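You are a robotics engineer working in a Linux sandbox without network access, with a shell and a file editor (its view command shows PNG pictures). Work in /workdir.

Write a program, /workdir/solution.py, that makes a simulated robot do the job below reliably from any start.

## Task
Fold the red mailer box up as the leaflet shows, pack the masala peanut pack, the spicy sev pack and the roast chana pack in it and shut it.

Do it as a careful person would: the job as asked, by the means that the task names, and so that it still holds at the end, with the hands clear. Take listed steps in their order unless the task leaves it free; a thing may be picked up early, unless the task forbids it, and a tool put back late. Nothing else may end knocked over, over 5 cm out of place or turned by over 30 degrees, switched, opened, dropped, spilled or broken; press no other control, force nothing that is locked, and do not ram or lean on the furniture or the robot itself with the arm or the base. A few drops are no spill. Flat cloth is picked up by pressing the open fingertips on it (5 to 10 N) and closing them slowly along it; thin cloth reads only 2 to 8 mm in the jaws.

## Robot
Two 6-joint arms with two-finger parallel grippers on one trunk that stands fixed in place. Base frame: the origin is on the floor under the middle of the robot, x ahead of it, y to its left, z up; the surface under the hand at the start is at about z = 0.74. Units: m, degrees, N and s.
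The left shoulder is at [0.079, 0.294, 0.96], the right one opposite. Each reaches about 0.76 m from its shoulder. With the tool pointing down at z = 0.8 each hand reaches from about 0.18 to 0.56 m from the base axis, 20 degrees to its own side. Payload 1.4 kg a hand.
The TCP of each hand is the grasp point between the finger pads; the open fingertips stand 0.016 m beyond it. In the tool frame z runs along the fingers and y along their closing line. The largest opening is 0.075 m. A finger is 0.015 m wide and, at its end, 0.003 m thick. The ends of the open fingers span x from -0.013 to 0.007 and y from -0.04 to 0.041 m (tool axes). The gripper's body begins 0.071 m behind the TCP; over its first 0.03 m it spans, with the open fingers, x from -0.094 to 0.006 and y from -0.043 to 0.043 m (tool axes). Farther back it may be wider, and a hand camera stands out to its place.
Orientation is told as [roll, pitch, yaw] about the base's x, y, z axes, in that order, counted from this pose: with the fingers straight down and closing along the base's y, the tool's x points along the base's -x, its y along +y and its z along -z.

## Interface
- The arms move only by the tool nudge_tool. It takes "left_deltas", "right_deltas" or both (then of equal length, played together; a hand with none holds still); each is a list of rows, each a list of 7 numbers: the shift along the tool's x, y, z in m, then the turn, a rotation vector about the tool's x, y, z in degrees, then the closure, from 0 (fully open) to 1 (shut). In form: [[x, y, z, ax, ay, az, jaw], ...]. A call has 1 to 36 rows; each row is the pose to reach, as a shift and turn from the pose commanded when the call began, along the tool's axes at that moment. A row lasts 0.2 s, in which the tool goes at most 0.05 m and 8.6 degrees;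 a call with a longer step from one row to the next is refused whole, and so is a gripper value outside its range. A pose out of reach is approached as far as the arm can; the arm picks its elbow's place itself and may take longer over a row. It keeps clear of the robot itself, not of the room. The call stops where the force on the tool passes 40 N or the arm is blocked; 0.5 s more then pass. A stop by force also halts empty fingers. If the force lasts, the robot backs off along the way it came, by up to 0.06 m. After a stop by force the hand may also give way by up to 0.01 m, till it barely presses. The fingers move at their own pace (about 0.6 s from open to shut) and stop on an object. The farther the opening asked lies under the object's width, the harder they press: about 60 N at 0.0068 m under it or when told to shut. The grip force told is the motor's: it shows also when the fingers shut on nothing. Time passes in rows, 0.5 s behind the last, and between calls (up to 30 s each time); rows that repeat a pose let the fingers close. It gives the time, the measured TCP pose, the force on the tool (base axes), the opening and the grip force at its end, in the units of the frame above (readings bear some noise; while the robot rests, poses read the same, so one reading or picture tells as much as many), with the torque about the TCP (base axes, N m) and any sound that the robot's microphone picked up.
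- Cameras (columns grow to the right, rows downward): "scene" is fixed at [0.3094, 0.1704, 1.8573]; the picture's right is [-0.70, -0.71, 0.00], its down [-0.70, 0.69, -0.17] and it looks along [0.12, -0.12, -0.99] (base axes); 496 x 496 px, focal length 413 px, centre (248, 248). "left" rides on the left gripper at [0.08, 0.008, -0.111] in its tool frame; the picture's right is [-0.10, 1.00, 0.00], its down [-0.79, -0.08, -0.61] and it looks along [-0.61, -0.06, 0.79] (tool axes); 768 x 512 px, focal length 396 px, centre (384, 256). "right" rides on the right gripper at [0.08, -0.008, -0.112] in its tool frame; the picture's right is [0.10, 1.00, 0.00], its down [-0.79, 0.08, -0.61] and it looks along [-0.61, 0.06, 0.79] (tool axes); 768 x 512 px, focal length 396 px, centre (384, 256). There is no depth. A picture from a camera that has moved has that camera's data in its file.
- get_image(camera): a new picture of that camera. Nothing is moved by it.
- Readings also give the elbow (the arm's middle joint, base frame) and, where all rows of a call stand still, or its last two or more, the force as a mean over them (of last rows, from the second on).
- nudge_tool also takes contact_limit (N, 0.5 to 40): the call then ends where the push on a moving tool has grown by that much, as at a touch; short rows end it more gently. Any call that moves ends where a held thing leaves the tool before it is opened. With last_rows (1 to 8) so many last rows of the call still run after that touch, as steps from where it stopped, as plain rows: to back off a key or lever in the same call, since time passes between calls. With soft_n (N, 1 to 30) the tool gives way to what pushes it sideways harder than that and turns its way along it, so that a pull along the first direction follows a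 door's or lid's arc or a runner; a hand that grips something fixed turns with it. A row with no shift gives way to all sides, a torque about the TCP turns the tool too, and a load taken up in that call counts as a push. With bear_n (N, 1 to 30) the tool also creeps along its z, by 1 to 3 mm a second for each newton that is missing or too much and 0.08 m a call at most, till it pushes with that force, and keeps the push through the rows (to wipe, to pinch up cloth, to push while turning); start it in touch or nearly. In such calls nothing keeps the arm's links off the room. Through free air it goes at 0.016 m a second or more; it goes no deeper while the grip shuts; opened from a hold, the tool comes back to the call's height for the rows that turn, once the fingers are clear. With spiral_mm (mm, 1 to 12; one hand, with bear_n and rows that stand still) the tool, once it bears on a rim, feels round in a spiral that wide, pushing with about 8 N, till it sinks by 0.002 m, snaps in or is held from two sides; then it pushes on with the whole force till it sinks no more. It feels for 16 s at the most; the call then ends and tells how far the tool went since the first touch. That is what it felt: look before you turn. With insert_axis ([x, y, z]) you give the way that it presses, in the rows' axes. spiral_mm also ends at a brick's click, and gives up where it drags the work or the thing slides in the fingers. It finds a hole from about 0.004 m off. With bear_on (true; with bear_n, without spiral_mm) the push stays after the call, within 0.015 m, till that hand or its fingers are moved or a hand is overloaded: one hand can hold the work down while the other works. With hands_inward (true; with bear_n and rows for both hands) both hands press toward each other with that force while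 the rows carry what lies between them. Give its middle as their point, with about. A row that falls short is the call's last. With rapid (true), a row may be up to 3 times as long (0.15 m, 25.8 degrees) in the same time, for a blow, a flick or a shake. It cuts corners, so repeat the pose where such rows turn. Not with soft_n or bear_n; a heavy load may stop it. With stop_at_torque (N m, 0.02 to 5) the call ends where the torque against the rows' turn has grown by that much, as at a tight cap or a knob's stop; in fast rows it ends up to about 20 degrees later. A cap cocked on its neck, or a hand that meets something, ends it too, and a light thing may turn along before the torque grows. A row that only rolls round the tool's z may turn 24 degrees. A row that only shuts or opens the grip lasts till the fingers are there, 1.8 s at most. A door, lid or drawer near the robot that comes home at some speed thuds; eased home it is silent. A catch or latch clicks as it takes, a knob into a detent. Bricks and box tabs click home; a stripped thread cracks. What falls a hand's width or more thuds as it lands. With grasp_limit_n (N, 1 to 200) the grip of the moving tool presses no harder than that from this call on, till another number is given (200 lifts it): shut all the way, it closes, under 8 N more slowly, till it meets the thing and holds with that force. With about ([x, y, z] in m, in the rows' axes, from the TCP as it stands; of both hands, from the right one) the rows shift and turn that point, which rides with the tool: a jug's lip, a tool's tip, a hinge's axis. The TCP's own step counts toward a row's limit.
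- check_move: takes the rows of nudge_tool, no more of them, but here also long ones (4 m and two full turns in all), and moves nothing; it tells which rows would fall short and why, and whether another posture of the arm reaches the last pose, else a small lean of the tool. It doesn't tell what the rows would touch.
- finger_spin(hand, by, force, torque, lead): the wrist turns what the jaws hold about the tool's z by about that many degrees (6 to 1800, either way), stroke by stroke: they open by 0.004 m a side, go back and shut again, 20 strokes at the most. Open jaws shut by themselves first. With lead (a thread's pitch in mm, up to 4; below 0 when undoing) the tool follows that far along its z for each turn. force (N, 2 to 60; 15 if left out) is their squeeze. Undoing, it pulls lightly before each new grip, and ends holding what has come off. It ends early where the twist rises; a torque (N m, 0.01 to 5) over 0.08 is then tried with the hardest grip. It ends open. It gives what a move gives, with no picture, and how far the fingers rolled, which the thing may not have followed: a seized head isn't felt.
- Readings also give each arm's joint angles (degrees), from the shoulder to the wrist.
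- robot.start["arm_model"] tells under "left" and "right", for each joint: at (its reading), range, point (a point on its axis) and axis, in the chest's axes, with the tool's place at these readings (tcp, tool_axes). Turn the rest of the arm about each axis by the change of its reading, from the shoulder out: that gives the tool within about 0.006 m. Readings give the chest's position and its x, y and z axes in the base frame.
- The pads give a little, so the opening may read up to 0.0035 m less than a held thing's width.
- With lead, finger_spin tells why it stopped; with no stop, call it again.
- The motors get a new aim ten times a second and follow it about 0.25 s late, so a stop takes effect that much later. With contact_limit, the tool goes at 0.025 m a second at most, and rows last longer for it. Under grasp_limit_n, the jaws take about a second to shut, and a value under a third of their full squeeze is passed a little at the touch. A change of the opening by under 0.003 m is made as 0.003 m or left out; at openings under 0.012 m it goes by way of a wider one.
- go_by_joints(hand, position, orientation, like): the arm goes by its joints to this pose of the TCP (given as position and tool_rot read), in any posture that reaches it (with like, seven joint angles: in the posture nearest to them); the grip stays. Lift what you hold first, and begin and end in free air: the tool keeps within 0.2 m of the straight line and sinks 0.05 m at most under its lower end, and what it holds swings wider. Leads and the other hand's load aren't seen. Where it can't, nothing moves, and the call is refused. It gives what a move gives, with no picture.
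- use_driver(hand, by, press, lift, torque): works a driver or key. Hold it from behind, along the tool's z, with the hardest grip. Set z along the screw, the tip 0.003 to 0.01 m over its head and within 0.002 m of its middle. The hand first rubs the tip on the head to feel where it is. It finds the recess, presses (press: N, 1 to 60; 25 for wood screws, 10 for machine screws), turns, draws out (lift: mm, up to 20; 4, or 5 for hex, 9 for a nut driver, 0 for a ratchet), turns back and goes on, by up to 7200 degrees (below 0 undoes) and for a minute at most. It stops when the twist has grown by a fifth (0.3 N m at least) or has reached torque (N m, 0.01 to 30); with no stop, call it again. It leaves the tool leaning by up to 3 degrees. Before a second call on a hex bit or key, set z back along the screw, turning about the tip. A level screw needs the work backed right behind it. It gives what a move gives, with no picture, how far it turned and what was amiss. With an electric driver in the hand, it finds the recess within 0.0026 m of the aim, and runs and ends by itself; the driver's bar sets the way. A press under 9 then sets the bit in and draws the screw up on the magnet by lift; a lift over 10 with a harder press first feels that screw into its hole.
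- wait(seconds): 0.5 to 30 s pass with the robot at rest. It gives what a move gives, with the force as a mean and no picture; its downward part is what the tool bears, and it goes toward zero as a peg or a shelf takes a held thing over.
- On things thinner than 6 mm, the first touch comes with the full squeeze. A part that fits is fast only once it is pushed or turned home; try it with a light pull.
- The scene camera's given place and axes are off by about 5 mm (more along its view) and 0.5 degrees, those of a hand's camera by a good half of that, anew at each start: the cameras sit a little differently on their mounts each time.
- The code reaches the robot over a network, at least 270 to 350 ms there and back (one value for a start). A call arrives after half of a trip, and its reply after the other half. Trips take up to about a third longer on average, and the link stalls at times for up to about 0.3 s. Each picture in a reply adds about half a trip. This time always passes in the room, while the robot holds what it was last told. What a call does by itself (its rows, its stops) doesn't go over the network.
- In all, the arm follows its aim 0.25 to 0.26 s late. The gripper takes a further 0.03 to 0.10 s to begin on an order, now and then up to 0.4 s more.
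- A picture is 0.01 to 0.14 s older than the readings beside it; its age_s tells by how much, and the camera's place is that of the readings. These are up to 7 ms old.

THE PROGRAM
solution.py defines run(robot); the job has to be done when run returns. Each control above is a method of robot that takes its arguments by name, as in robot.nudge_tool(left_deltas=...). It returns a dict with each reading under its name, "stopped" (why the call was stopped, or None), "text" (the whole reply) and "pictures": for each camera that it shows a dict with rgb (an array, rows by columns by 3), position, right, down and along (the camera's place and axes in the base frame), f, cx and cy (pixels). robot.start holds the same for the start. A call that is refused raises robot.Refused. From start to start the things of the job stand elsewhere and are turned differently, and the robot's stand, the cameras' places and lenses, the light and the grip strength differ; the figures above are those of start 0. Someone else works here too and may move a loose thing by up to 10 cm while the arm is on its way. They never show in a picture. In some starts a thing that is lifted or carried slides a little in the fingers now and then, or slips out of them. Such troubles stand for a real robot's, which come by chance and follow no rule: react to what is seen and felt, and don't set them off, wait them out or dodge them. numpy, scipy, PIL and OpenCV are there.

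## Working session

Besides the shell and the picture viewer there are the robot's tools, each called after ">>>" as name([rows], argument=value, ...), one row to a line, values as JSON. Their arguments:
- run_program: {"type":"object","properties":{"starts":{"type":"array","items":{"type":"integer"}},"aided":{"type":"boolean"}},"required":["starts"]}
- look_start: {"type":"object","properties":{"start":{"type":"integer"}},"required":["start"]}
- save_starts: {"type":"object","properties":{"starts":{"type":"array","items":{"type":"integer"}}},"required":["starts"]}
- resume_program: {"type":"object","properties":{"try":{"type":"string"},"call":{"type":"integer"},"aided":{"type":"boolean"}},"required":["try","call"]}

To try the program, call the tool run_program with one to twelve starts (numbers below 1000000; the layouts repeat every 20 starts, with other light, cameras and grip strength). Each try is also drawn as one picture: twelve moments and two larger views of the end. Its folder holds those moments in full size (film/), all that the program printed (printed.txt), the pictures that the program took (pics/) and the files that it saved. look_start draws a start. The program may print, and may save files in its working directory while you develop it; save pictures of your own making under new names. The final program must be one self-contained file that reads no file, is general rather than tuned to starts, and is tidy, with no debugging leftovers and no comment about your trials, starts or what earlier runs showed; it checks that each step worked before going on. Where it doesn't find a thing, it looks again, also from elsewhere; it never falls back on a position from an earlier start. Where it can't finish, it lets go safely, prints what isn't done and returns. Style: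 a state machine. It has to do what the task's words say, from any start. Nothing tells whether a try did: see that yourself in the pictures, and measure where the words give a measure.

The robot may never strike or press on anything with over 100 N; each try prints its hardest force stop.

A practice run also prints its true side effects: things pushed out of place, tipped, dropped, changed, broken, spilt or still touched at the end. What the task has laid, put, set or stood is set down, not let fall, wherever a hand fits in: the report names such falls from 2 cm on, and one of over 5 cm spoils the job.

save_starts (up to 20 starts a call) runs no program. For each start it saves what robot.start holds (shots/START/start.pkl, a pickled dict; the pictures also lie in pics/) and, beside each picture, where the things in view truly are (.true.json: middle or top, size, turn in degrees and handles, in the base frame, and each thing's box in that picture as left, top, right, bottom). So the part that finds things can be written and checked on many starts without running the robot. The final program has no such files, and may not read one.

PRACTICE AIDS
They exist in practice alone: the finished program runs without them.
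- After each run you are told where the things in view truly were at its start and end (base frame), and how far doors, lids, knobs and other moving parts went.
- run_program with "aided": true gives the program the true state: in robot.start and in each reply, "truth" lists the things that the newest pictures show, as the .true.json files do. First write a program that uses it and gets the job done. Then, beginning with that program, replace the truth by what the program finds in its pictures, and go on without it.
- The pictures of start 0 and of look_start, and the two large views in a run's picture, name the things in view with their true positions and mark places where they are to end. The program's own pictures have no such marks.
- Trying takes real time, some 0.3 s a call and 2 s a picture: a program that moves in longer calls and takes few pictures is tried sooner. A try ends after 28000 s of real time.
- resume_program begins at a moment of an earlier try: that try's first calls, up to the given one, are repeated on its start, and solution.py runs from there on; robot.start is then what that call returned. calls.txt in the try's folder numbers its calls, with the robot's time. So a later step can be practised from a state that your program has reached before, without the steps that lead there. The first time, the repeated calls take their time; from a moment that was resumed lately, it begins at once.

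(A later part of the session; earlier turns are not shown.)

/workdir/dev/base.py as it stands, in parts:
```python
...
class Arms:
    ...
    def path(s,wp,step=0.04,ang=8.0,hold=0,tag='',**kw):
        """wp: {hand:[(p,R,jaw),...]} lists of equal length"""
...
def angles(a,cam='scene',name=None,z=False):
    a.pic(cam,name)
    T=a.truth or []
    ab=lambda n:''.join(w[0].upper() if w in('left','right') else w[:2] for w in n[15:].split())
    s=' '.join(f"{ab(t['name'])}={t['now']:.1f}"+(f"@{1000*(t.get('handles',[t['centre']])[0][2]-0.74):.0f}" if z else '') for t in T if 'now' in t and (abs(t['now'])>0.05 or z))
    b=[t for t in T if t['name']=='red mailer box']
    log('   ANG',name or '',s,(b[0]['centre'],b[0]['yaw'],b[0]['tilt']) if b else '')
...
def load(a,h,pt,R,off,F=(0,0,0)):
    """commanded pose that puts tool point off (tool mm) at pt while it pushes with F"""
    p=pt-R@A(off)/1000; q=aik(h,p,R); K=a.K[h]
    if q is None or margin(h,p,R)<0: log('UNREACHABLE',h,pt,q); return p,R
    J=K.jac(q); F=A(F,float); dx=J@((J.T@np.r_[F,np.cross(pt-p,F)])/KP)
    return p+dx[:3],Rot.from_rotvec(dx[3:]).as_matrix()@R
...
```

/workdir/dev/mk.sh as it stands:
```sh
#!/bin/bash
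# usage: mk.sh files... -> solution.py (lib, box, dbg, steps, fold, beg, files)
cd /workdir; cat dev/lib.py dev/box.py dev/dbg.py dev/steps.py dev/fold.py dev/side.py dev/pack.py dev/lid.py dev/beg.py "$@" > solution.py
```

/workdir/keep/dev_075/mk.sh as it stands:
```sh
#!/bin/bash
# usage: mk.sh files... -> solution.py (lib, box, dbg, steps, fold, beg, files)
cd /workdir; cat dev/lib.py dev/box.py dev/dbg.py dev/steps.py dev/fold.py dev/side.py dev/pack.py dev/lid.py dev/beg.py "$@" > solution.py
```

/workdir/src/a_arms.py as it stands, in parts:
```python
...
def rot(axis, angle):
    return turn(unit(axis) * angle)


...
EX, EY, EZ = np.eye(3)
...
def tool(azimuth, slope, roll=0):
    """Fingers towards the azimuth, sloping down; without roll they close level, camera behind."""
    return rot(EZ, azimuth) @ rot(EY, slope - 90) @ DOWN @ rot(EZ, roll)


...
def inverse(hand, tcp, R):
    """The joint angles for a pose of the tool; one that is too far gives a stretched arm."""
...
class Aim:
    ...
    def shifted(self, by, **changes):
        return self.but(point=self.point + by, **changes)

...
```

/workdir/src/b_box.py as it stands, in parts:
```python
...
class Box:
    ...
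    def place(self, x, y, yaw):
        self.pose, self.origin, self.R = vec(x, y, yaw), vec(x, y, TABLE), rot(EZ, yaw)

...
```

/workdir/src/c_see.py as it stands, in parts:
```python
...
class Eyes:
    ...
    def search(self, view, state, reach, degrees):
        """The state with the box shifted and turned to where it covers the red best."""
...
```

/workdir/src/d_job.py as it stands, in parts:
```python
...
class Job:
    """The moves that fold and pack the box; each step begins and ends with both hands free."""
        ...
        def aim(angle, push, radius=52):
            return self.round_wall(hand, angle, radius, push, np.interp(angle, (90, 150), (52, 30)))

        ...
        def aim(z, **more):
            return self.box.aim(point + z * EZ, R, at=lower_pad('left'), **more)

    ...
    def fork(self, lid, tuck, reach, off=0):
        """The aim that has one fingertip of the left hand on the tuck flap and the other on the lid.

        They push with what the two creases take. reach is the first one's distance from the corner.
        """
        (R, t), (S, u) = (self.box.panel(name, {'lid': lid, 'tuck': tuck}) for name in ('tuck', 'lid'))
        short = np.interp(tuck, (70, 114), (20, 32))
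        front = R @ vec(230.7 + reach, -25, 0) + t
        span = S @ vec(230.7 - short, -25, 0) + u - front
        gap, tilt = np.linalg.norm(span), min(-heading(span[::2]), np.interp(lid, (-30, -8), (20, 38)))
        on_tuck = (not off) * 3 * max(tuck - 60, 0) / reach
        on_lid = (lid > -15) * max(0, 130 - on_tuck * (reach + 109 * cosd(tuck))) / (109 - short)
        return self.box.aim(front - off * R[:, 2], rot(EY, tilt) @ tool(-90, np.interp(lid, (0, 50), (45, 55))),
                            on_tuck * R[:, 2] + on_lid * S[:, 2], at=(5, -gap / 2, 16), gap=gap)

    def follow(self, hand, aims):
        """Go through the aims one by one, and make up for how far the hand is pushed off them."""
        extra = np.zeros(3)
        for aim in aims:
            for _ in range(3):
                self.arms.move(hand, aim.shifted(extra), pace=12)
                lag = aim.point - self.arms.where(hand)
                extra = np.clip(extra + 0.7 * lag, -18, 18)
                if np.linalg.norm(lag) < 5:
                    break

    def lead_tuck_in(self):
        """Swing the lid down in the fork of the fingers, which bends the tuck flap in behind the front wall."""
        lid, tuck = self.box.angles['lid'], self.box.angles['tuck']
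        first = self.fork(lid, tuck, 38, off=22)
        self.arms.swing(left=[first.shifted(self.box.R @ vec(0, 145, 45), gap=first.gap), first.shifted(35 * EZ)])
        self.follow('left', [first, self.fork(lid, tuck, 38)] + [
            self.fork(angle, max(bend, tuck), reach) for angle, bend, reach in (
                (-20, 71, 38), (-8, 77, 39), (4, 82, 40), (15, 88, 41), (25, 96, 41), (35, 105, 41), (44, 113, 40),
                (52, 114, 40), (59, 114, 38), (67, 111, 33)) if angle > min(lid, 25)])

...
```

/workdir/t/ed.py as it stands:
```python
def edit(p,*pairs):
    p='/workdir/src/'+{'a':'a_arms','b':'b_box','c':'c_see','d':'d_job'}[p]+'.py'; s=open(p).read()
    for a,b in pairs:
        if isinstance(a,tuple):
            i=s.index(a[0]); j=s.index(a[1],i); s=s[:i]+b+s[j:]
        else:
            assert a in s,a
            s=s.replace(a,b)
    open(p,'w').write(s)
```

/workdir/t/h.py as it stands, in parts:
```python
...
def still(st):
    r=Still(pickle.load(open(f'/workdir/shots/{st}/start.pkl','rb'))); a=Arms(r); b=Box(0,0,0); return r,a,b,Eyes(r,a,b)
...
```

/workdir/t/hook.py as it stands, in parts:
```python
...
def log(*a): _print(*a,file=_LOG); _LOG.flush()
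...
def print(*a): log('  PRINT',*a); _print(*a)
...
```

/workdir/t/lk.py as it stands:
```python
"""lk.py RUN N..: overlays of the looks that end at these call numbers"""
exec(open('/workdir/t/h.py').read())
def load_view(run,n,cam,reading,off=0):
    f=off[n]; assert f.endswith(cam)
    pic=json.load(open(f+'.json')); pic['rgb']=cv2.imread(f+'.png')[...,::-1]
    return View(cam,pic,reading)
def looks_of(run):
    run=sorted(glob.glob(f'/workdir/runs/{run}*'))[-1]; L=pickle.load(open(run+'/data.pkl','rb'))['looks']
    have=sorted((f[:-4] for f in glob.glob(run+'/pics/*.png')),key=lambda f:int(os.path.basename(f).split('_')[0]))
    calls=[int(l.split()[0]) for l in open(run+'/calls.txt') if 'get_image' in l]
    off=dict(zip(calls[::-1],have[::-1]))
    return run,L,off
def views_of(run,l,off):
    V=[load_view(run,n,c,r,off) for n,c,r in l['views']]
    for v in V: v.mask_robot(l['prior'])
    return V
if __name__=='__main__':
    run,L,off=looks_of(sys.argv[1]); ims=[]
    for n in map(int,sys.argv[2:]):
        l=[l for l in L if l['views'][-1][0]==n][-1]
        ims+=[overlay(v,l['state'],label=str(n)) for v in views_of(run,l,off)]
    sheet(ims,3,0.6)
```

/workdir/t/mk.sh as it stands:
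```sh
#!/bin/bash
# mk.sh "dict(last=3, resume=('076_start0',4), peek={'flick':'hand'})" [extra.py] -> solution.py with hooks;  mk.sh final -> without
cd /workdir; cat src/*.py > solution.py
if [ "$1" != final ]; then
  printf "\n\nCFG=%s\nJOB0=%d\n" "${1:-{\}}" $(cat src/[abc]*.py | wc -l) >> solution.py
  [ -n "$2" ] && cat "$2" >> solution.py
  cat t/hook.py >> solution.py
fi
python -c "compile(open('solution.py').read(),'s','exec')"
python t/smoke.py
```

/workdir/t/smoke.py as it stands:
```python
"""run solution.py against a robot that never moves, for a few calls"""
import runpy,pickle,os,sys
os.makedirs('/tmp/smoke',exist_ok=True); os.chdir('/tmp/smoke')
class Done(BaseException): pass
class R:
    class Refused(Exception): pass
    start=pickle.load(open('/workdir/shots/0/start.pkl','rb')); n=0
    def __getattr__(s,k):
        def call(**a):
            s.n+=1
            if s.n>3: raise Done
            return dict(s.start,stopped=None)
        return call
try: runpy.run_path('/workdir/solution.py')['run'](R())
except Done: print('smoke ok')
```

```bash
cd /workdir
cat > /tmp/q.py <<'E'
exec(open('/workdir/t/h.py').read())
r=still(0)[0]; J=Job(r); J.box.angles.update({'back':90})
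np.set_printoptions(precision=0,suppress=True,linewidth=200)
for pose in ((412,70,28),(420,62,23),(425,55,28)):
  J.box.place(*pose)
  for tilt,slope in ((0,45),(0,35),(-10,45),(10,35),(20,35),(20,45)):
    o=[]
    for p in ((122,-25,235),(122,-25,200),(103,-25,189),(65,-25,194),(122,0,230),(110,0,222)):
        a=J.box.aim(p,rot(EY,tilt)@tool(-90,slope),at=(5,-25,16)); o.append(inverse('left',a.tcp,a.R)[2])
    print(pose,tilt,slope,np.array(o))
E
python /tmp/q.py; grep -h "^== 1[45] \|^L .*inspect" runs/091_start*/log.txt | grep -B1 "== 14" | grep "^L" | cut -c1-120 | head -30
```

```text
(412, 70, 28) 0 45 [64. 73. 81. 90. 71. 77.]
(412, 70, 28) 0 35 [ 80.  87.  93. 102.  85.  90.]
(412, 70, 28) -10 45 [76. 84. 90. 98. 83. 87.]
(412, 70, 28) 10 35 [71. 78. 86. 96. 76. 82.]
(412, 70, 28) 20 35 [61. 68. 77. 89. 66. 73.]
(412, 70, 28) 20 45 [26. 44. 58. 72. 41. 52.]
(420, 62, 23) 0 45 [51. 61. 71. 82. 60. 67.]
(420, 62, 23) 0 35 [70. 77. 85. 95. 75. 81.]
(420, 62, 23) -10 45 [67. 75. 83. 92. 74. 79.]
(420, 62, 23) 10 35 [58. 66. 75. 87. 64. 70.]
(420, 62, 23) 20 35 [42. 52. 64. 79. 49. 58.]
(420, 62, 23) 20 45 [14. 14. 38. 60. 14. 24.]
(425, 55, 28) 0 45 [57. 66. 75. 84. 65. 72.]
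(425, 55, 28) 0 35 [75. 82. 89. 98. 81. 86.]
(425, 55, 28) -10 45 [70. 78. 85. 93. 77. 82.]
(425, 55, 28) 10 35 [65. 72. 81. 91. 71. 77.]
(425, 55, 28) 20 35 [54. 62. 72. 84. 61. 68.]
(425, 55, 28) 20 45 [14. 30. 49. 66. 28. 43.]
L #462 inspect:97 slr 0.94 [423  70  28] d[-2.8  1.5  0.9] Rt85(92) Ri95(88)
L #438 inspect:97 slr 0.90 [420  76  24] d[13.5  0.7  0.4] Lfe85~30 Lbe90~30 Lw97(89) Lt89(82)~9 Li97~30
L #461 inspect:97 slr 0.92 [417  94  13] d[10.9 -0.7  1.3] Lfe83~5 Lbe89~27 Lw96(89) Lt89(82)~9 Li99~11
L #476 inspect:97/back_off:146 slr 0.93 [445  85  10] d[11.4 -0.1  0.6] front91 back91 lid54 tuck45 Lfe83~6 Lbe84~6 Lw96
L #491 inspect:97/back_off:146 slr 0.91 0.95 [469  75  -3] d[10.1  0.2  1. ] front92 back90 lid56 tuck43 Lfe83~6 Lbe82~6
L #456 inspect:97 slr 0.89 [418  66  25] d[-5.1  2.8  0.9] Rw92(86)
L #479 inspect:97 slr 0.93 [427  81  12] d[-8.1  2.6  1.2] Rt85(94) Ri95(86)
L #494 inspect:97/back_off:146 slr 0.95 [451  68   1] d[-8.7  3.2  1.7] front91 lid55 tuck43(40) Lw91~12 Rw93(89)~12 Rt8
L #509 inspect:97/back_off:146 slr 0.97 [474  66  -3] d[-8.1  4.3  1.2] front91 lid55 tuck41 Lw92(90)~12 Rw93(89)~12 Rt8
L #512 inspect:97 slr 0.94 [424  67  25] d[-9.   6.2  2.2] Lt93(82)
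L #535 inspect:97 slr 0.87 [442  83   7] d[-13.    5.7   2.1] Lt92(82)
L #550 inspect:97/back_off:146 slr 0.93 [465  80  -3] d[-13.1   7.    1.5] front91 lid56 tuck44 Lw91~12 Lo93(90)~4 Lt94(
L #565 inspect:97/back_off:146 slr 0.93 [484  81 -11] d[-14.3   8.2   1.7] front92~12 lid55 tuck45(42) Lw90~12 Lo94(90) 
L #452 inspect:97 slr 0.97 [426  77  24] d[3.6 2.6 0.4] Rt85(92) Ri95(88)
L #475 inspect:97 slr 0.94 [424  77  24] d[ 2.6  1.8 -0.3] tuck90(99) Rt85(95)
L #498 inspect:97 slr 0.92 [408  73  30] d[4.8 4.1 0.2] tuck89(98)~12 Lw99(105) Rw99(105) Rt85(95) Ri95(85)
L #521 inspect:97 slr 0.91 [391  62  42] d[5.3 4.6 0.2] tuck88(98) Rt85(95)
L #448 inspect:97 slr 0.98 [418  87  18] d[-1.3 -3.7 -0.9] 
L #471 inspect:97 slr 0.90 [419  91  18] d[-0.  -0.3 -0.7] tuck88(97)~10 Rt85(94)
L #494 inspect:97 slr 0.88 [417  90  18] d[ 0.8 -0.  -0.2] tuck89(97)~10 Rt85(95)
L #517 inspect:97 slr 0.89 [415  90  19] d[ 1.7 -0.   0.1] tuck89(97)~11 Rt85(95)
L #463 inspect:97 slr 0.97 [421  81  21] d[3.1 3.9 0.7] tuck48
L #486 inspect:97 slr 0.90 [426 119  -1] d[-2.8  2.2  1.4] Rw84(91) Rt85(95) Ri95(85)
L #501 inspect:97/back_off:146 slr 0.92 [442 106 -11] d[-2.1  3.   1. ] front91 lid49 tuck50 Lw100~12 Rw84(91)~12 Rt85(9
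L #516 inspect:97/back_off:146 slr 0.90 [456  98 -19] d[-1.1  3.1  1.6] front91 lid48 tuck50 Lw100~12 Rw84(91)~12 Rt85(9
L #418 inspect:97 slr 0.93 [426  77  20] d[-5.8 -4.7 -0.6] Rw97(86)
L #441 inspect:97 slr 0.97 [427 116   6] d[-6.  -5.3 -0.9] Rw97(89)
L #456 inspect:97/back_off:146 slr 0.93 [443  97  -4] d[-6.3 -4.9 -0.4] front89~10 lid51(48) tuck52(55) Lw99~12 Lt85~12 
L #471 inspect:97/back_off:146 slr 0.93 [458  96 -11] d[-6.2 -4.7 -0.1] front91 lid50 tuck53(55) Lw103(100)~12 Lt85~12 L
```

```bash
cd /workdir && python - <<'E'
import sys; sys.path.insert(0,'t')
from ed import edit
edit('d',("np.interp(lid, (-30, -8), (20, 38)))","np.interp(lid, (-32, -8), (0, 36)))"),
("rot(EY, tilt) @ tool(-90, np.interp(lid, (0, 50), (45, 55))),","rot(EY, tilt) @ tool(-90, np.interp(lid, (0, 50), (40, 55))),"))
E
t/mk.sh "dict(tries=1,resume=('095_start14',15),peek={'follow':'scene','shut':'scene'})" && echo ok
```

```text
Trouble while trying to shut the lid: the box is not to be made out
smoke ok
ok
```

>>> resume_program(try="095_start14", call=471, aided=true)

```text
start 14: the program ran to its end; ended at 997 s after 68 calls; force stops 0; side effects: none; picture: runs/098_start14/film.png
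truly, at the start (base frame, m): red mailer box middle [0.382, 0.169, 0.741], turned -104.0 degrees; masala peanut pack middle [0.342, -0.178, 0.757], turned -101.0 degrees; red mailer box inside top [0.386, 0.168, 0.743], turned -104.0 degrees; spicy sev pack middle [0.417, -0.188, 0.757], turned -98.0 degrees; roast chana pack middle [0.493, -0.198, 0.757], turned -95.0 degrees; red mailer box right front ear middle [0.269, 0.079, 0.741], turned to -0.0 degrees (shut 90.0, open 0.0); red mailer box right outer wall middle [0.352, 0.047, 0.741], turned to -0.0 degrees (shut 90.0, open 0.0); pack tray middle [0.417, -0.188, 0.747], turned -98.0 degrees; red mailer box right wall top middle [0.343, 0.012, 0.741], turned to 0.0 degrees (shut 90.0, open 0.0); red mailer box front wall middle [0.296, 0.191, 0.741], turned to 0.0 degrees (shut 90.0, open 0.0); red mailer box right inner wall middle [0.335, -0.022, 0.741], turned to 0.0 degrees (shut 90.0, open 0.0); red mailer box right back ear middle [0.439, 0.037, 0.741], turned to 0.0 degrees (shut 90.0, open 0.0); red mailer box back wall middle [0.469, 0.148, 0.741], turned to -0.0 degrees (shut 90.0, open 0.0); red mailer box left front ear middle [0.325, 0.302, 0.741], turned to -0.0 degrees (shut 90.0, open 0.0); red mailer box left outer wall middle [0.413, 0.292, 0.741], turned to -0.0 degrees (shut 90.0, open 0.0); red mailer box right lid wing middle [0.528, 0.024, 0.741], turned to 0.0 degrees (shut 90.0, open 0.0)
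truly, at the end (base frame, m): red mailer box middle [0.414, 0.061, 0.742], turned -67.0 degrees; masala peanut pack middle [0.395, 0.109, 0.752], turned -162.0 degrees; spicy sev pack middle [0.432, 0.01, 0.752], turned -155.0 degrees; roast chana pack middle [0.411, 0.057, 0.752], turned -158.0 degrees; pack tray middle [0.417, -0.188, 0.747], turned -98.0 degrees; red mailer box right lid wing middle [0.467, -0.007, 0.857], turned to 88.0 degrees (shut 90.0, open 0.0); red mailer box right wall top middle [0.448, -0.022, 0.806], turned to 94.8 degrees (shut 90.0, open 0.0); red mailer box right outer wall middle [0.45, -0.026, 0.774], turned to 89.6 degrees (shut 90.0, open 0.0); red mailer box right inner wall middle [0.447, -0.019, 0.774], turned to 85.4 degrees (shut 90.0, open 0.0); red mailer box left lid wing middle [0.402, 0.152, 0.857], turned to 73.1 degrees (shut 90.0, open 0.0); red mailer box tuck flap middle [0.422, 0.064, 0.919], turned to 72.4 degrees (shut 90.0, open 0.0); red mailer box front wall middle [0.361, 0.039, 0.774], turned to 89.9 degrees (shut 90.0, open 0.0); red mailer box left wall top middle [0.379, 0.144, 0.807], turned to 82.9 degrees (shut 90.0, open 0.0); red mailer box left outer wall middle [0.378, 0.147, 0.774], turned to 89.6 degrees (shut 90.0, open 0.0); red mailer box lid middle [0.457, 0.079, 0.861], turned to 8.9 degrees (shut 90.0, open 0.0); red mailer box left inner wall middle [0.381, 0.141, 0.775], turned to 96.5 degrees (shut 90.0, open 0.0)
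truly, parts that move: red mailer box right front ear turns from 90 (shut) to 0 (open) degrees: -0 at the start, -0 to 89.5 on the way, 89.5 at the end; red mailer box right outer wall turns from 90 (shut) to 0 (open) degrees: -0 at the start, -0 to 90 on the way, 89.6 at the end; red mailer box right wall top turns from 90 (shut) to 0 (open) degrees: 0 at the start, 0 to 94.9 on the way, 94.8 at the end; red mailer box front wall turns from 90 (shut) to 0 (open) degrees: 0 at the start, 0 to 89.9 on the way, 89.9 at the end; red mailer box right inner wall turns from 90 (shut) to 0 (open) degrees: 0 at the start, 0 to 93.4 on the way, 85.4 at the end; red mailer box right back ear turns from 90 (shut) to 0 (open) degrees: 0 at the start, 0 to 0 on the way, 0 at the end; red mailer box back wall turns from 90 (shut) to 0 (open) degrees: -0 at the start, -0 to 91.2 on the way, 91.2 at the end; red mailer box left front ear turns from 90 (shut) to 0 (open) degrees: -0 at the start, -0 to -0 on the way, -0 at the end
Not done: shut the lid
```

```bash
cd /workdir && cat runs/098_start14/log.txt | cut -c1-200
```

```text
== 15 shut the lid #471 t909 real0
s #472 hover:107/touch_top:531 r at[ 14 -89 106] e[-1 -1  1] w0
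L #474 confirm:103/hover:108 sr 0.92 [417  65  24] d[-6.5  2.4  1.3] Rw92(86)
m #475 touch_top:533/hold_side:733 r at[ 15 -88  68] e[0 0 8] w0
m #476 lean:126/hold_side:734 r at[ 15 -89  66] e[-1 -1 -2] w0
m #477 lean:126/hold_side:735 r at[ 13 -90  62] e[-1 -1 -4] w0
s #478 lead_tuck_in:772/shut:791 l at[121 -23 237] e[-2  2  3] w52
m #479 follow:762/lead_tuck_in:773 l at[122 -26 205] e[ 0 -1  5] w52
  SEE #480 follow:762/lead_tuck_in:773 [423.  63.  23.   0.] Rt93 Ro90 Ri88 tuck65 Rw86 back90 lid-36 front90 Lw90 Lt83
m #481 follow:762/lead_tuck_in:773 l at[123 -25 200] e[ 0 -1  5] w52
  SEE #482 follow:762/lead_tuck_in:773 [423.  63.  23.   0.] Rt93 Ro90 Ri88 tuck65 Rw86 back90 lid-36 front90 Lw90 Lt83
m #483 follow:762/lead_tuck_in:773 l at[104 -24 183] e[ 0  0 -2] w52
  SEE #484 follow:762/lead_tuck_in:773 [423.  63.  23.   0.] Rt93 tuck66 Ro90 Ri88 Rw86 lid-34 back90 front90 Lw90 Lt83 Li96
m #485 follow:762/lead_tuck_in:773 l at[103 -24 183] e[-1  1 -5] w52
  SEE #486 follow:762/lead_tuck_in:773 [423.  63.  23.   0.] Rt93 tuck66 Ro90 Ri88 Rw86 lid-33 back90 front90 Lw90 Lt83 Li96
m #487 follow:762/lead_tuck_in:773 l at[102 -24 187] e[-2  2 -5] w52
  SEE #488 follow:762/lead_tuck_in:773 [423.  63.  23.   0.] Rt93 tuck65 Ro90 Ri88 Rw86 lid-33 back90 front90 Lw90 Lt83 Li96
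m #489 follow:762/lead_tuck_in:773 l at[ 67 -26 198] e[-2  0 -1] w52
  SEE #490 follow:762/lead_tuck_in:773 [423.  63.  23.   0.] Rt93 tuck65 Ro90 Ri87 Rw86 lid-19 back90 front90 Lw90 Lt83 Li96
m #491 follow:762/lead_tuck_in:773 l at[ 37 -27 193] e[-3 -1  1] w52
  SEE #492 follow:762/lead_tuck_in:773 [423.  63.  23.   0.] Rt94 tuck76 Ro90 Ri87 Rw86 lid-10 back91 Lw90 front90 Lt83 Li96
m #493 follow:762/lead_tuck_in:773 l at[ 10 -25 181] e[-3 -1  1] w52
  SEE #494 follow:762/lead_tuck_in:773 [423.  63.  23.   0.] Rt94 tuck84 Rw86 Ro90 Ri87 lid5 Lw90 back91 front90 Lt83 Lbe90
m #495 follow:762/lead_tuck_in:773 l at[-11 -24 166] e[-4  0  2] w52
  SEE #496 follow:762/lead_tuck_in:773 [423.  63.  23.   0.] Rt94 Rw86 tuck91 Ro90 Ri86 lid18 Lw90 back91 front90 Lt83 Li96
m #497 follow:762/lead_tuck_in:773 l at[-24 -24 146] e[-4  0  2] w52
  SEE #498 follow:762/lead_tuck_in:773 [423.  63.  23.   0.] Rt94 Rw86 tuck104 Ro90 lid28 Ri86 Lw90 back91 front90 Lt83 Li96
m #499 follow:762/lead_tuck_in:773 l at[-29 -25 125] e[0 1 1] w52
  SEE #500 follow:762/lead_tuck_in:773 [423.  63.  23.   0.] Rt95 tuck120 Rw85 lid28 Ro90 Ri86 Lw90 back91 front90 Lt83 Li96
m #501 follow:762/lead_tuck_in:773 l at[-21 -25 111] e[13  1  2] w51
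  SEE #502 follow:762/lead_tuck_in:773 [423.  63.  23.   0.] Rt95 tuck124 Rw85 lid23 Ro90 Ri86 Lw90 back91 front90 Lt83 Li96
m #503 follow:762/lead_tuck_in:773 l at[-25 -25 109] e[19  0  1] w52
  SEE #504 follow:762/lead_tuck_in:773 [423.  63.  23.   0.] Rt95 tuck124 Rw85 lid25 Ro90 Ri86 Lw90 front90 back91 Lt83 Li96
m #505 follow:762/lead_tuck_in:773 l at[-26 -26 108] e[24  0  0] w52
  SEE #506 follow:762/lead_tuck_in:773 [423.  63.  23.   0.] Rt95 tuck123 Rw85 lid26 Ro90 Ri86 Lw90 front90 back91 Lt83 Li96
m #507 follow:762/lead_tuck_in:773 l at[-31 -24 104] e[28  2  8] w51
  SEE #508 follow:762/lead_tuck_in:773 [418.  62.  26.   0.] Rt95 tuck122 Rw86 lid30 Ro90 Ri86 Lw90 front90 back91 Lt83 Li96
m #509 follow:762/lead_tuck_in:773 l at[-34 -24 101] e[27  5 10] w52
  SEE #510 follow:762/lead_tuck_in:773 [418.  62.  26.   0.] Rt95 tuck122 Rw86 lid31 Ro90 Ri86 Lw90 front90 back91 Lt83 Li96
m #511 follow:762/lead_tuck_in:773 l at[-35 -24 100] e[27  7 12] w52
  SEE #512 follow:762/lead_tuck_in:773 [418.  62.  26.   0.] Rt95 tuck122 Rw86 lid32 Ro90 Ri86 front90 Lw90 back91 Lt83 Li96
m #513 follow:762/lead_tuck_in:773 l at[-37 -24  90] e[28  8 14] w52
  SEE #514 follow:762/lead_tuck_in:773 [418.  62.  26.   0.] Rt95 Rw88 tuck123 lid39 Ro90 Ri86 front90 Lw90 back91 Lt83 Li96
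m #515 follow:762/lead_tuck_in:773 l at[-37 -25  87] e[29  9 14] w52
  SEE #516 follow:762/lead_tuck_in:773 [418.  62.  26.   0.] Rw88 Rt95 tuck124 lid40 Ro90 Ri86 front90 Lw90 back91 Lt83 Li96
m #517 follow:762/lead_tuck_in:773 l at[-37 -25  86] e[29  9 14] w52
  SEE #518 follow:762/lead_tuck_in:773 [418.  62.  26.   0.] Rw88 Rt95 tuck124 lid41 Ro90 Ri86 front90 Lw90 back91 Lt83 Li96
m #519 follow:762/lead_tuck_in:773 l at[-37 -26  82] e[32  8 19] w52
  SEE #520 follow:762/lead_tuck_in:773 [418.  62.  26.   0.] Rw88 Rt95 tuck124 lid45 Ro90 Ri86 front90 back91 Lw90 Lt83 Li96
m #521 follow:762/lead_tuck_in:773 l at[-37 -26  80] e[33  8 20] w52
  SEE #522 follow:762/lead_tuck_in:773 [418.  62.  26.   0.] Rw88 Rt95 tuck125 lid46 Ro90 Ri85 front90 back91 Lw90 Lt83 Li96
m #523 follow:762/lead_tuck_in:773 l at[-37 -26  80] e[32  8 20] w52
  SEE #524 follow:762/lead_tuck_in:773 [418.  62.  26.   0.] Rw88 Rt95 tuck125 lid46 Ro90 Ri85 front90 back91 Lw90 Lt83 Li96
m #525 shut:792 l at[ 10 -32 103] e[28 -7 30] w75
  SEE #526 shut:792 [418.  62.  26.   0.] Rt95 Rw88 lid39 tuck101 Ro90 Ri85 front90 back91 Lw90 Lt83 Li96
m #527 shut:793 l at[  7 -31  99] e[25 -6 29] w75
  SEE #528 shut:793 [418.  62.  26.   0.] Rt95 Rw88 lid40 tuck101 Ro90 Ri85 front90 back91 Lw90 Lt83 Li96
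m #529 shut:794 l at[ -5 -22 154] e[ 8  3 -1] w75
  SEE #530 shut:794 [417.  62.  26.   0.] tuck72 Rt95 Rw88 Ro90 Ri85 lid29 Lw90 back91 front90 Lt83 Li96
m #531 leave_side:740/shut:795 r at[  13 -158  147] e[0 1 0] w0
s #532 shut:796 l at[ 1  1 45] e[1 1 0] w75
s #532 shut:796 r at[ 1  0 46] e[1 0 1] w75
L #535 shut:797 slr 0.61 0.50 0.83 0.81 0.84 0.86 [410  65  24] d[-4.5  3.8  0.7] lid-4(9)~4 tuck78 Lw81(73)~6 Rt85(95) Ri95(85)
s #536 park:95/inspect:98 l at[130 350 206] e[-3 -1  1] w75
s #536 park:95/inspect:98 r at[-185 -223  202] e[ 0  2 -3] w75
L #539 inspect:100 slr 0.82 [409  64  24] d[-4.9  3.3  0.5] lid-4(9) tuck79(72) Lw82(73)~5 Rt85(95) Ri95(85)
  PRINT Not done: shut the lid
END
t996 real200 calls539 off [-0.9  0.5 -0.3  4.  -0.5  1.4] [-0.2  0.5 -0.3  0.4 -2.1 -4.1]
```

```bash
cd /workdir && python - <<'E'
import sys; sys.path.insert(0,'t')
from ed import edit
edit('d',("aim.shifted(extra), pace=12)","aim.shifted(extra, gap=aim.gap), pace=12)"),
("(70, 114), (20, 32))","(70, 114), (20, 29))"),
("(15, 88, 41), (25, 96, 41), (35, 105, 41), (44, 113, 40),","(15, 88, 40), (25, 96, 39), (35, 104, 38), (44, 112, 37),"),
("(52, 114, 40), (59, 114, 38), (67, 111, 33))","(52, 114, 37), (59, 114, 36), (67, 111, 33))"))
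E
t/mk.sh "dict(tries=1,resume=('095_start14',15),peek={'follow':'scene','shut':'scene'})" && echo ok
```

```text
Trouble while trying to shut the lid: the box is not to be made out
smoke ok
ok
```

>>> resume_program(try="095_start14", call=471, aided=true)

```text
start 14: the program ran to its end; ended at 993 s after 68 calls; force stops 0; side effects: none; picture: runs/099_start14/film.png
truly, at the start (base frame, m): red mailer box middle [0.382, 0.169, 0.741], turned -104.0 degrees; masala peanut pack middle [0.342, -0.178, 0.757], turned -101.0 degrees; red mailer box inside top [0.386, 0.168, 0.743], turned -104.0 degrees; spicy sev pack middle [0.417, -0.188, 0.757], turned -98.0 degrees; roast chana pack middle [0.493, -0.198, 0.757], turned -95.0 degrees; red mailer box right front ear middle [0.269, 0.079, 0.741], turned to -0.0 degrees (shut 90.0, open 0.0); red mailer box right outer wall middle [0.352, 0.047, 0.741], turned to -0.0 degrees (shut 90.0, open 0.0); pack tray middle [0.417, -0.188, 0.747], turned -98.0 degrees; red mailer box right wall top middle [0.343, 0.012, 0.741], turned to 0.0 degrees (shut 90.0, open 0.0); red mailer box front wall middle [0.296, 0.191, 0.741], turned to 0.0 degrees (shut 90.0, open 0.0); red mailer box right inner wall middle [0.335, -0.022, 0.741], turned to 0.0 degrees (shut 90.0, open 0.0); red mailer box right back ear middle [0.439, 0.037, 0.741], turned to 0.0 degrees (shut 90.0, open 0.0); red mailer box back wall middle [0.469, 0.148, 0.741], turned to -0.0 degrees (shut 90.0, open 0.0); red mailer box left front ear middle [0.325, 0.302, 0.741], turned to -0.0 degrees (shut 90.0, open 0.0); red mailer box left outer wall middle [0.413, 0.292, 0.741], turned to -0.0 degrees (shut 90.0, open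 0.0); red mailer box right lid wing middle [0.528, 0.024, 0.741], turned to 0.0 degrees (shut 90.0, open 0.0)
truly, at the end (base frame, m): red mailer box middle [0.422, 0.064, 0.741], turned -66.0 degrees; pack tray middle [0.417, -0.188, 0.747], turned -98.0 degrees; red mailer box right wall top middle [0.459, -0.019, 0.807], turned to 89.2 degrees (shut 90.0, open 0.0); red mailer box right outer wall middle [0.46, -0.022, 0.774], turned to 89.6 degrees (shut 90.0, open 0.0); red mailer box right lid wing middle [0.456, -0.009, 0.78], turned to 94.3 degrees (shut 90.0, open 0.0); red mailer box right inner wall middle [0.457, -0.015, 0.775], turned to 90.2 degrees (shut 90.0, open 0.0); red mailer box left wall top middle [0.386, 0.146, 0.807], turned to 82.8 degrees (shut 90.0, open 0.0); red mailer box front wall middle [0.37, 0.041, 0.774], turned to 89.3 degrees (shut 90.0, open 0.0); red mailer box tuck flap middle [0.373, 0.042, 0.773], turned to 88.6 degrees (shut 90.0, open 0.0); red mailer box left outer wall middle [0.385, 0.149, 0.774], turned to 89.6 degrees (shut 90.0, open 0.0); red mailer box left inner wall middle [0.388, 0.143, 0.775], turned to 96.5 degrees (shut 90.0, open 0.0); red mailer box left lid wing middle [0.39, 0.139, 0.78], turned to 89.9 degrees (shut 90.0, open 0.0); red mailer box lid middle [0.423, 0.064, 0.804], turned to 91.1 degrees (shut 90.0, open 0.0); red mailer box back wall middle [0.474, 0.086, 0.774], turned to 91.1 degrees (shut 90.0, open 0.0)
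truly, parts that move: red mailer box right front ear turns from 90 (shut) to 0 (open) degrees: -0 at the start, -0 to -0 on the way, -0 at the end; red mailer box right outer wall turns from 90 (shut) to 0 (open) degrees: -0 at the start, -0 to 89.7 on the way, 89.6 at the end; red mailer box right wall top turns from 90 (shut) to 0 (open) degrees: 0 at the start, 0 to 90 on the way, 89.2 at the end; red mailer box front wall turns from 90 (shut) to 0 (open) degrees: 0 at the start, 0 to 89.9 on the way, 89.3 at the end; red mailer box right inner wall turns from 90 (shut) to 0 (open) degrees: 0 at the start, 0 to 93.4 on the way, 90.2 at the end; red mailer box right back ear turns from 90 (shut) to 0 (open) degrees: 0 at the start, 0 to 0 on the way, 0 at the end; red mailer box back wall turns from 90 (shut) to 0 (open) degrees: -0 at the start, -0 to 91.2 on the way, 91.1 at the end; red mailer box left front ear turns from 90 (shut) to 0 (open) degrees: -0 at the start, -0 to -0 on the way, -0 at the end
The box is folded, packed and shut.
```

```bash
cd /workdir && cat > t/sh.py <<'E'
"""compact view of the shut step: sh.py RUN"""
import sys,re,glob,numpy as np
for f in sorted(glob.glob(f'/workdir/runs/{sys.argv[1]}*/log.txt')):
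    print(f[14:-8]); T=open(f).read(); T=T[T.find('== 15'):].split('\n'); m=''
    for l in T:
        if l.startswith('m ') : m=re.sub(r':\d+\S*','',l[2:])
        elif l.startswith('  SEE'):
            g=lambda k:(re.search(r' '+k+r'(-?\d+)',l) or [0,'nan'])[1]
            L,Tk=float(g('lid')),float(g('tuck')); p=np.array(re.search(r'at\[(.*?)\]',m)[1].split(),float)
            r=np.radians; C=np.array([55.5-109*np.sin(r(L)),66.65+109*np.cos(r(L))]); a=p[::2]-C; q=r(L+Tk)
            print(m,re.search(r'\[.*?\]|None',l)[0],'L',g('lid'),'T',g('tuck'),'w',g('Lw'),g('Rw'),f'd{a@(-np.sin(q),np.cos(q)):.0f} off{a@(np.cos(q),np.sin(q))-1.35:.0f}')
        elif l[:2] in('L ','  ','=='): print(l[:190])
E
python t/sh.py 099
```

```text
099_start14
== 15 shut the lid #471 t909 real1
L #474 confirm:103/hover:108 sr 0.94 [416  66  24] d[-6.5  2.6  1.4] Rw92(86)
#479 follow l at[122 -25 205] e[0 0 5] w52 [423.  63.  23.   0.] L -36 T 65 w 90 86 d43 off25
#481 follow l at[123 -25 201] e[ 0 -1  5] w52 [423.  63.  23.   0.] L -36 T 65 w 90 86 d39 off24
#483 follow l at[104 -23 182] e[ 1  2 -2] w52 [423.  63.  23.   0.] L -33 T 66 w 90 86 d26 off3
#485 follow l at[101 -25 187] e[-2  1 -2] w52 [423.  63.  23.   0.] L -33 T 65 w 90 86 d32 off2
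#487 follow l at[ 67 -27 194] e[-1 -1 -1] w52 [423.  63.  23.   0.] L -18 T 65 w 90 86 d32 off1
#489 follow l at[ 36 -26 193] e[-3 -2  2] w52 [423.  63.  23.   0.] L -9 T 74 w 90 86 d41 off0
#491 follow l at[ 11 -24 180] e[-2  0  1] w52 [423.  63.  23.   0.] L 9 T 77 w 90 86 d28 off2
#493 follow l at[-13 -23 166] e[-6  1  2] w49 [423.  63.  23.   0.] L 23 T 85 w 90 86 d25 off6
#495 follow l at[-28 -23 147] e[-11   2   2] w46 [423.  63.  23.   0.] L 35 T 98 w 90 87 d21 off6
#497 follow l at[-27 -23 146] e[-14   4   1] w46 [423.  63.  23.   0.] L 35 T 99 w 90 87 d21 off5
#499 follow l at[-24 -23 147] e[-15   5   1] w46 [423.  63.  23.   0.] L 34 T 101 w 90 87 d20 off5
#501 follow l at[-26 -26 124] e[-10   3  -5] w43 [423.  63.  23.   0.] L 33 T 125 w 90 88 d40 off6
#503 follow l at[-22 -26 127] e[-3  3 -6] w43 [423.  63.  23.   0.] L 29 T 126 w 90 88 d42 off6
#505 follow l at[-22 -27 129] e[ 3  2 -5] w43 [423.  63.  23.   0.] L 27 T 125 w 90 88 d44 off7
#507 follow l at[-27 -27 117] e[ 8  0 -1] w38 [423.  63.  23.   0.] L 33 T 130 w 90 88 d46 off9
#509 follow l at[-28 -27 116] e[12 -1  1] w38 [423.  63.  23.   0.] L 34 T 133 w 90 88 d45 off11
#511 follow l at[-30 -27 115] e[14 -3  2] w38 [423.  63.  23.   0.] L 34 T 132 w 90 88 d47 off12
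#513 follow l at[-35 -27 107] e[17 -4 10] w38 [423.  63.  23.   0.] L 40 T 132 w 90 88 d46 off13
#515 follow l at[-36 -26 105] e[18 -4 13] w38 [423.  63.  23.   0.] L 42 T 131 w 90 88 d45 off12
#517 follow l at[-39 -26 102] e[17 -6 14] w38 [423.  63.  23.   0.] L 44 T 130 w 90 88 d45 off13
#519 follow l at[-44 -26  90] e[15 -6 14] w38 [423.  63.  23.   0.] L 53 T 129 w 90 88 d42 off13
  ! 521 follow:762/lead_tuck_in:773 {'stopped': 'stopped in row 1 (left hand): the held thing left the tool; the commanded pose is now the measured one', 'stopped in row 1 (left hand)': 'the
#522 follow l at[-45 -26  80] e[16 -7 17] w37 [424.  63.  24.   0.] L 61 T 129 w 90 95 d38 off11
#524 shut l at[-20 -22  70] e[-2  3 -2] w75 [422.  64.  24.   0.] L 91 T 88 w 90 94 d-6 off-35
#526 shut l at[-22 -20  67] e[-3  5 -3] w75 [422.  64.  24.   0.] L 91 T 88 w 90 94 d-3 off-33
#528 shut l at[-14 -24 148] e[-1  1 -8] w75 [422.  64.  24.   0.] L 91 T 89 w 90 94 d-83 off-41
L #535 shut:797 slr 0.87 0.90 0.91 [415  66  25] d[-6.7  1.7  0.6] lid90 tuck87~5
L #539 inspect:100 slr 0.82 [416  67  25] d[-5.7  2.8  0.6] tuck87~5
  PRINT The box is folded, packed and shut.
```

```bash
cd /workdir
cat > /tmp/q.py <<'E'
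import pickle,sys,numpy as np
np.set_printoptions(precision=1,suppress=True,linewidth=200)
c,s=np.cos(np.radians(24)),np.sin(np.radians(24)); R=np.array([[c,-s,0],[s,c,0],[0,0,1]])
for l in pickle.load(open(f'/workdir/runs/{sys.argv[1]}/data.pkl','rb'))['lags']:
    if not l['free']: print(l['hand'][0],l['tag'][:12],'F',R.T@l['F'],'push',R.T@l['push'],'dq',l['path'][-1]-l['q'])
E
python /tmp/q.py 099_start14; ls runs/099_start14/film runs/099_start14/pics | head -60
```

```text
r touch_top:53 F [-0.3 -0.5  3.3] push [ 0.  0. -1.] dq [ 0.1  1.3  0.6 -1.1  0.4 -0.1]
r lean:126/hol F [ 1.2 -1.2 10. ] push [  0.   0. -10.] dq [ 0.   3.2  2.2  0.9  5.1 -1.4]
r lean:126/hol F [-0.8  1.8 20.6] push [  0.   0. -22.] dq [-0.3  7.1  4.3  2.4 11.8 -3.4]
l follow:762/l F [ 1.  -0.3  0.9] push [0. 0. 0.] dq [ 0.1  0.4  0.3 -0.4  0.4  0.4]
l follow:762/l F [ 0.4 -0.1  0.8] push [0. 0. 0.] dq [ 0.   0.2  0.6 -0.6  0.4  0.4]
l follow:762/l F [-3.   2.2 -0.2] push [-0.4 -0.  -0.2] dq [ 0.4 -0.   0.1  0.3  0.   0.2]
l follow:762/l F [-1.8  1.1 -0.7] push [-0.4 -0.  -0.2] dq [ 0.1 -0.1  0.3 -0.2  0.1  0.3]
l follow:762/l F [-1.2  1.5  0.3] push [-0.6 -0.  -0.7] dq [-0.1  0.4  0.1  0.5 -0.5  0.4]
l follow:762/l F [ 3.3 -0.8  1.1] push [-1.  -0.  -1.1] dq [-0.1  1.  -0.1  1.2  0.2 -0.5]
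l follow:762/l F [ 1.7 -1.6  1.9] push [-0.6 -0.  -1.7] dq [ 0.1  0.2  0.9 -0.4  1.6 -0.3]
l follow:762/l F [-0.4 -1.6  2.6] push [ 0.   0.  -2.2] dq [ 0.1  0.4  1.  -1.1  2.5 -1.1]
l follow:762/l F [ 0.5 -2.1  3.2] push [ 0.8  0.  -2.7] dq [-0.3  0.9  0.6 -1.3  3.8 -1.3]
l follow:762/l F [-3.2  2.5  3. ] push [ 0.8  0.  -2.7] dq [-0.6  1.5 -0.3 -1.   3.6 -1.4]
l follow:762/l F [-4.   1.9  3.3] push [ 0.8  0.  -2.7] dq [-0.5  1.5 -0.3 -1.4  3.6 -1.3]
l follow:762/l F [ 0.3 -2.7  1.1] push [ 1.7  0.  -2.9] dq [-0.5  0.5  0.5 -1.1  3.7 -1.4]
l follow:762/l F [-2.8  1.1  1.4] push [ 1.7  0.  -2.9] dq [-0.4  0.1  0.7 -0.4  2.3 -1.1]
l follow:762/l F [-0.3 -0.3  0.8] push [ 1.7  0.  -2.9] dq [-0.2  0.1  0.8  0.4  1.6 -0.7]
l follow:762/l F [ 0.2 -1.8  2.7] push [ 2.5  0.  -3. ] dq [-0.4  0.3  0.8  1.3  0.9 -0.5]
l follow:762/l F [ 0.1 -0.1  3. ] push [ 2.5  0.  -3. ] dq [0.1 0.2 1.  1.7 0.9 0.1]
l follow:762/l F [ 1.7 -2.7  0.4] push [ 2.5  0.  -3. ] dq [0.1 0.  1.2 2.2 0.6 0.5]
l follow:762/l F [ 0.7 -2.5  2.2] push [ 3.   0.  -2.7] dq [ 0.1  0.8  0.8  2.9  0.  -0.2]
l follow:762/l F [-0.4 -1.   4.9] push [ 3.   0.  -2.7] dq [ 0.3  1.1  1.   2.9 -0.2  0.1]
l follow:762/l F [0.7 0.5 3.7] push [ 3.   0.  -2.7] dq [-0.   1.3  0.8  2.9 -0.2  0.2]
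l follow:762/l F [0.2 0.2 3.8] push [ 3.4  0.  -2.4] dq [-0.3  1.1  1.   2.8 -0.2  0.4]
l follow:762/l F [-1.9  0.4  4.9] push [ 3.8  0.  -2. ] dq [-0.1  1.2  1.   2.4  0.4  0.2]
l shut:792 F [-1.1  2.5  7.7] push [-0.3 -0.  -6. ] dq [ 0.1  1.9  1.4  3.7 -1.1  1.1]
l shut:793 F [-1.6  0.6 14.9] push [ -0.1  -0.  -12. ] dq [ 0.   3.8  2.8  7.6 -2.1  1.9]
l shut:794 F [-0.   1.2 -1.1] push [0. 0. 0.] dq [ 0.1 -1.1  0.3 -0.6  0.2 -0. ]
r leave_side:7 F [-3.4  1.4 -1.1] push [0. 0. 0.] dq [ 3.8  7.3  0.3  4.6 14.2 -2.2]
runs/099_start14/film:
00_909s.png
01_928s.png
02_932s.png
03_938s.png
04_943s.png
05_947s.png
06_952s.png
07_955s.png
08_960s.png
09_969s.png
10_976s.png
11_993s.png

runs/099_start14/pics:
528_right.json
528_right.png
530_scene.json
530_scene.png
531_right.json
531_right.png
537_scene.json
537_scene.png
539_scene.json
539_scene.png
541_scene.json
541_scene.png
543_scene.json
543_scene.png
545_scene.json
545_scene.png
547_scene.json
547_scene.png
549_scene.json
549_scene.png
551_scene.json
551_scene.png
553_scene.json
553_scene.png
555_scene.json
555_scene.png
557_scene.json
557_scene.png
559_scene.json
559_scene.png
561_scene.json
561_scene.png
563_scene.json
563_scene.png
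565_scene.json
565_scene.png
567_scene.json
567_scene.png
569_scene.json
569_scene.png
571_scene.json
571_scene.png
573_scene.json
573_scene.png
575_scene.json
```

```bash
cd /workdir && cat t/h.py; cat t/zoom.py; ls runs/099_start14/pics | tail -32 | grep png; tail -70 runs/099_start14/calls.txt | head -20
```

```text
"""offline harness for the final-form source"""
import sys,pickle,glob,json,os,time
for f in sorted(glob.glob('/workdir/src/*.py')): exec(compile(open(f).read(),f,'exec'))
np.set_printoptions(precision=1,suppress=True,linewidth=200)
TN={'front wall':'front','back wall':'back','lid':'lid','tuck flap':'tuck'}
for _s in HANDS:
    for _a,_b in(('front ear','front ear'),('back ear','back ear'),('outer wall','outer'),('wall top','top'),('inner wall','inner'),('lid wing','wing')): TN[f'{_s} {_a}']=f'{_s} {_b}'
def truth_of(start):
    T={}
    for f in glob.glob(f'/workdir/shots/{start}/pics/*.true.json'):
        d=json.load(open(f))
        for t in (d if isinstance(d,list) else d.get('things',d)): T[t['name']]=t
    return T
class Still:
    class Refused(Exception): pass
    def __init__(s,start): s.start=start
    def get_image(s,camera): return s.start
def still(st):
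    r=Still(pickle.load(open(f'/workdir/shots/{st}/start.pkl','rb'))); a=Arms(r); b=Box(0,0,0); return r,a,b,Eyes(r,a,b)
def overlay(view,state,play=0,label=''):
    im=np.clip(view.rgb[...,::-1]*(1-0.35*view.hidden[...,None]*vec(1,1,0)),0,255).astype(np.uint8).copy()
    eye=view.eye(state,play); _,_,u,n=Shape(state).edges(view,eye); off,ok=view.red_ends(u,n,3)
    for p,o,g in zip(u,off,ok): cv2.circle(im,tuple(int(v*16) for v in p),24 if view.scale>1 else 10,(0,255,0) if g and abs(o)<2 else (255,0,255),-1,shift=4)
    if view.camera!='scene': im=im[::-1,::-1].copy()
    else: im=np.pad(im,((8,8),(136,136),(0,0)))
    cv2.putText(im,label,(5,22),0,0.7,(0,255,255),2); return im
def sheet(ims,cols,scale,out='/tmp/m.png'):
    while len(ims)%cols: ims.append(ims[0]*0)
    cv2.imwrite(out,cv2.resize(np.vstack([np.hstack(ims[i:i+cols]) for i in range(0,len(ims),cols)]),None,fx=scale,fy=scale,interpolation=cv2.INTER_AREA))
"""zoom.py RUN N..: cropped overlays"""
exec(open('/workdir/t/lk.py').read().split("if __name__")[0])
def crop(v,state,play=0,label=''):
    eye=v.eye(state,play); P=v.pixels(np.concatenate(Shape(state).outlines()),eye); lo,hi=np.clip(P.min(0)-12,0,None),np.minimum(P.max(0)+12,2*v.centre)
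    k=min(640/(hi-lo).max(),5); M=np.array([[k,0,-lo[0]*k],[0,k,-lo[1]*k]])
    im=cv2.warpAffine(np.clip(v.rgb[...,::-1]*1.4*(1-0.35*v.hidden[...,None]*vec(1,1,0)),0,255).astype(np.uint8),M,(640,640),flags=cv2.INTER_CUBIC)
    _,_,u,n=Shape(state).edges(v,eye); o,ok=v.red_ends(u,n,3)
    for p,oo,g in zip(u,o,ok): cv2.circle(im,tuple(int(x*16) for x in (p-lo)*k),24,(0,255,0) if g and abs(oo)<2 else (255,0,255) if g else (255,255,0),-1,shift=4)
    if v.camera!='scene': im=im[::-1,::-1].copy()
    cv2.putText(im,label,(5,22),0,0.7,(0,255,255),2); return im
if __name__=='__main__':
    run,L,off=looks_of(sys.argv[1]); ims=[]
    for n in map(int,sys.argv[2:]):
        l=[l for l in L if l['views'][-1][0]==n][-1]
        ims+=[crop(v,l['state'],l['state'][ANGLES.stop:].reshape(-1,6)[k],str(n)) for k,v in enumerate(views_of(run,l,off))]
    sheet(ims,3,0.8)
567_scene.png
569_scene.png
571_scene.png
573_scene.png
575_scene.png
577_scene.png
580_scene.png
582_scene.png
584_scene.png
586_scene.png
590_scene.png
591_left.png
592_right.png
594_scene.png
595_left.png
596_right.png
470 909.5 s get_image
471 910.0 s get_image
472 912.9 s nudge_tool
473 913.3 s get_image
474 913.8 s get_image
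475 917.7 s nudge_tool
476 919.5 s nudge_tool
477 921.8 s nudge_tool
478 924.9 s nudge_tool
479 926.4 s nudge_tool
480 926.7 s get_image
481 928.0 s nudge_tool
482 928.3 s get_image
483 930.0 s nudge_tool
484 930.6 s get_image
485 931.8 s nudge_tool
486 932.2 s get_image
487 933.8 s nudge_tool
488 934.1 s get_image
489 935.8 s nudge_tool
```

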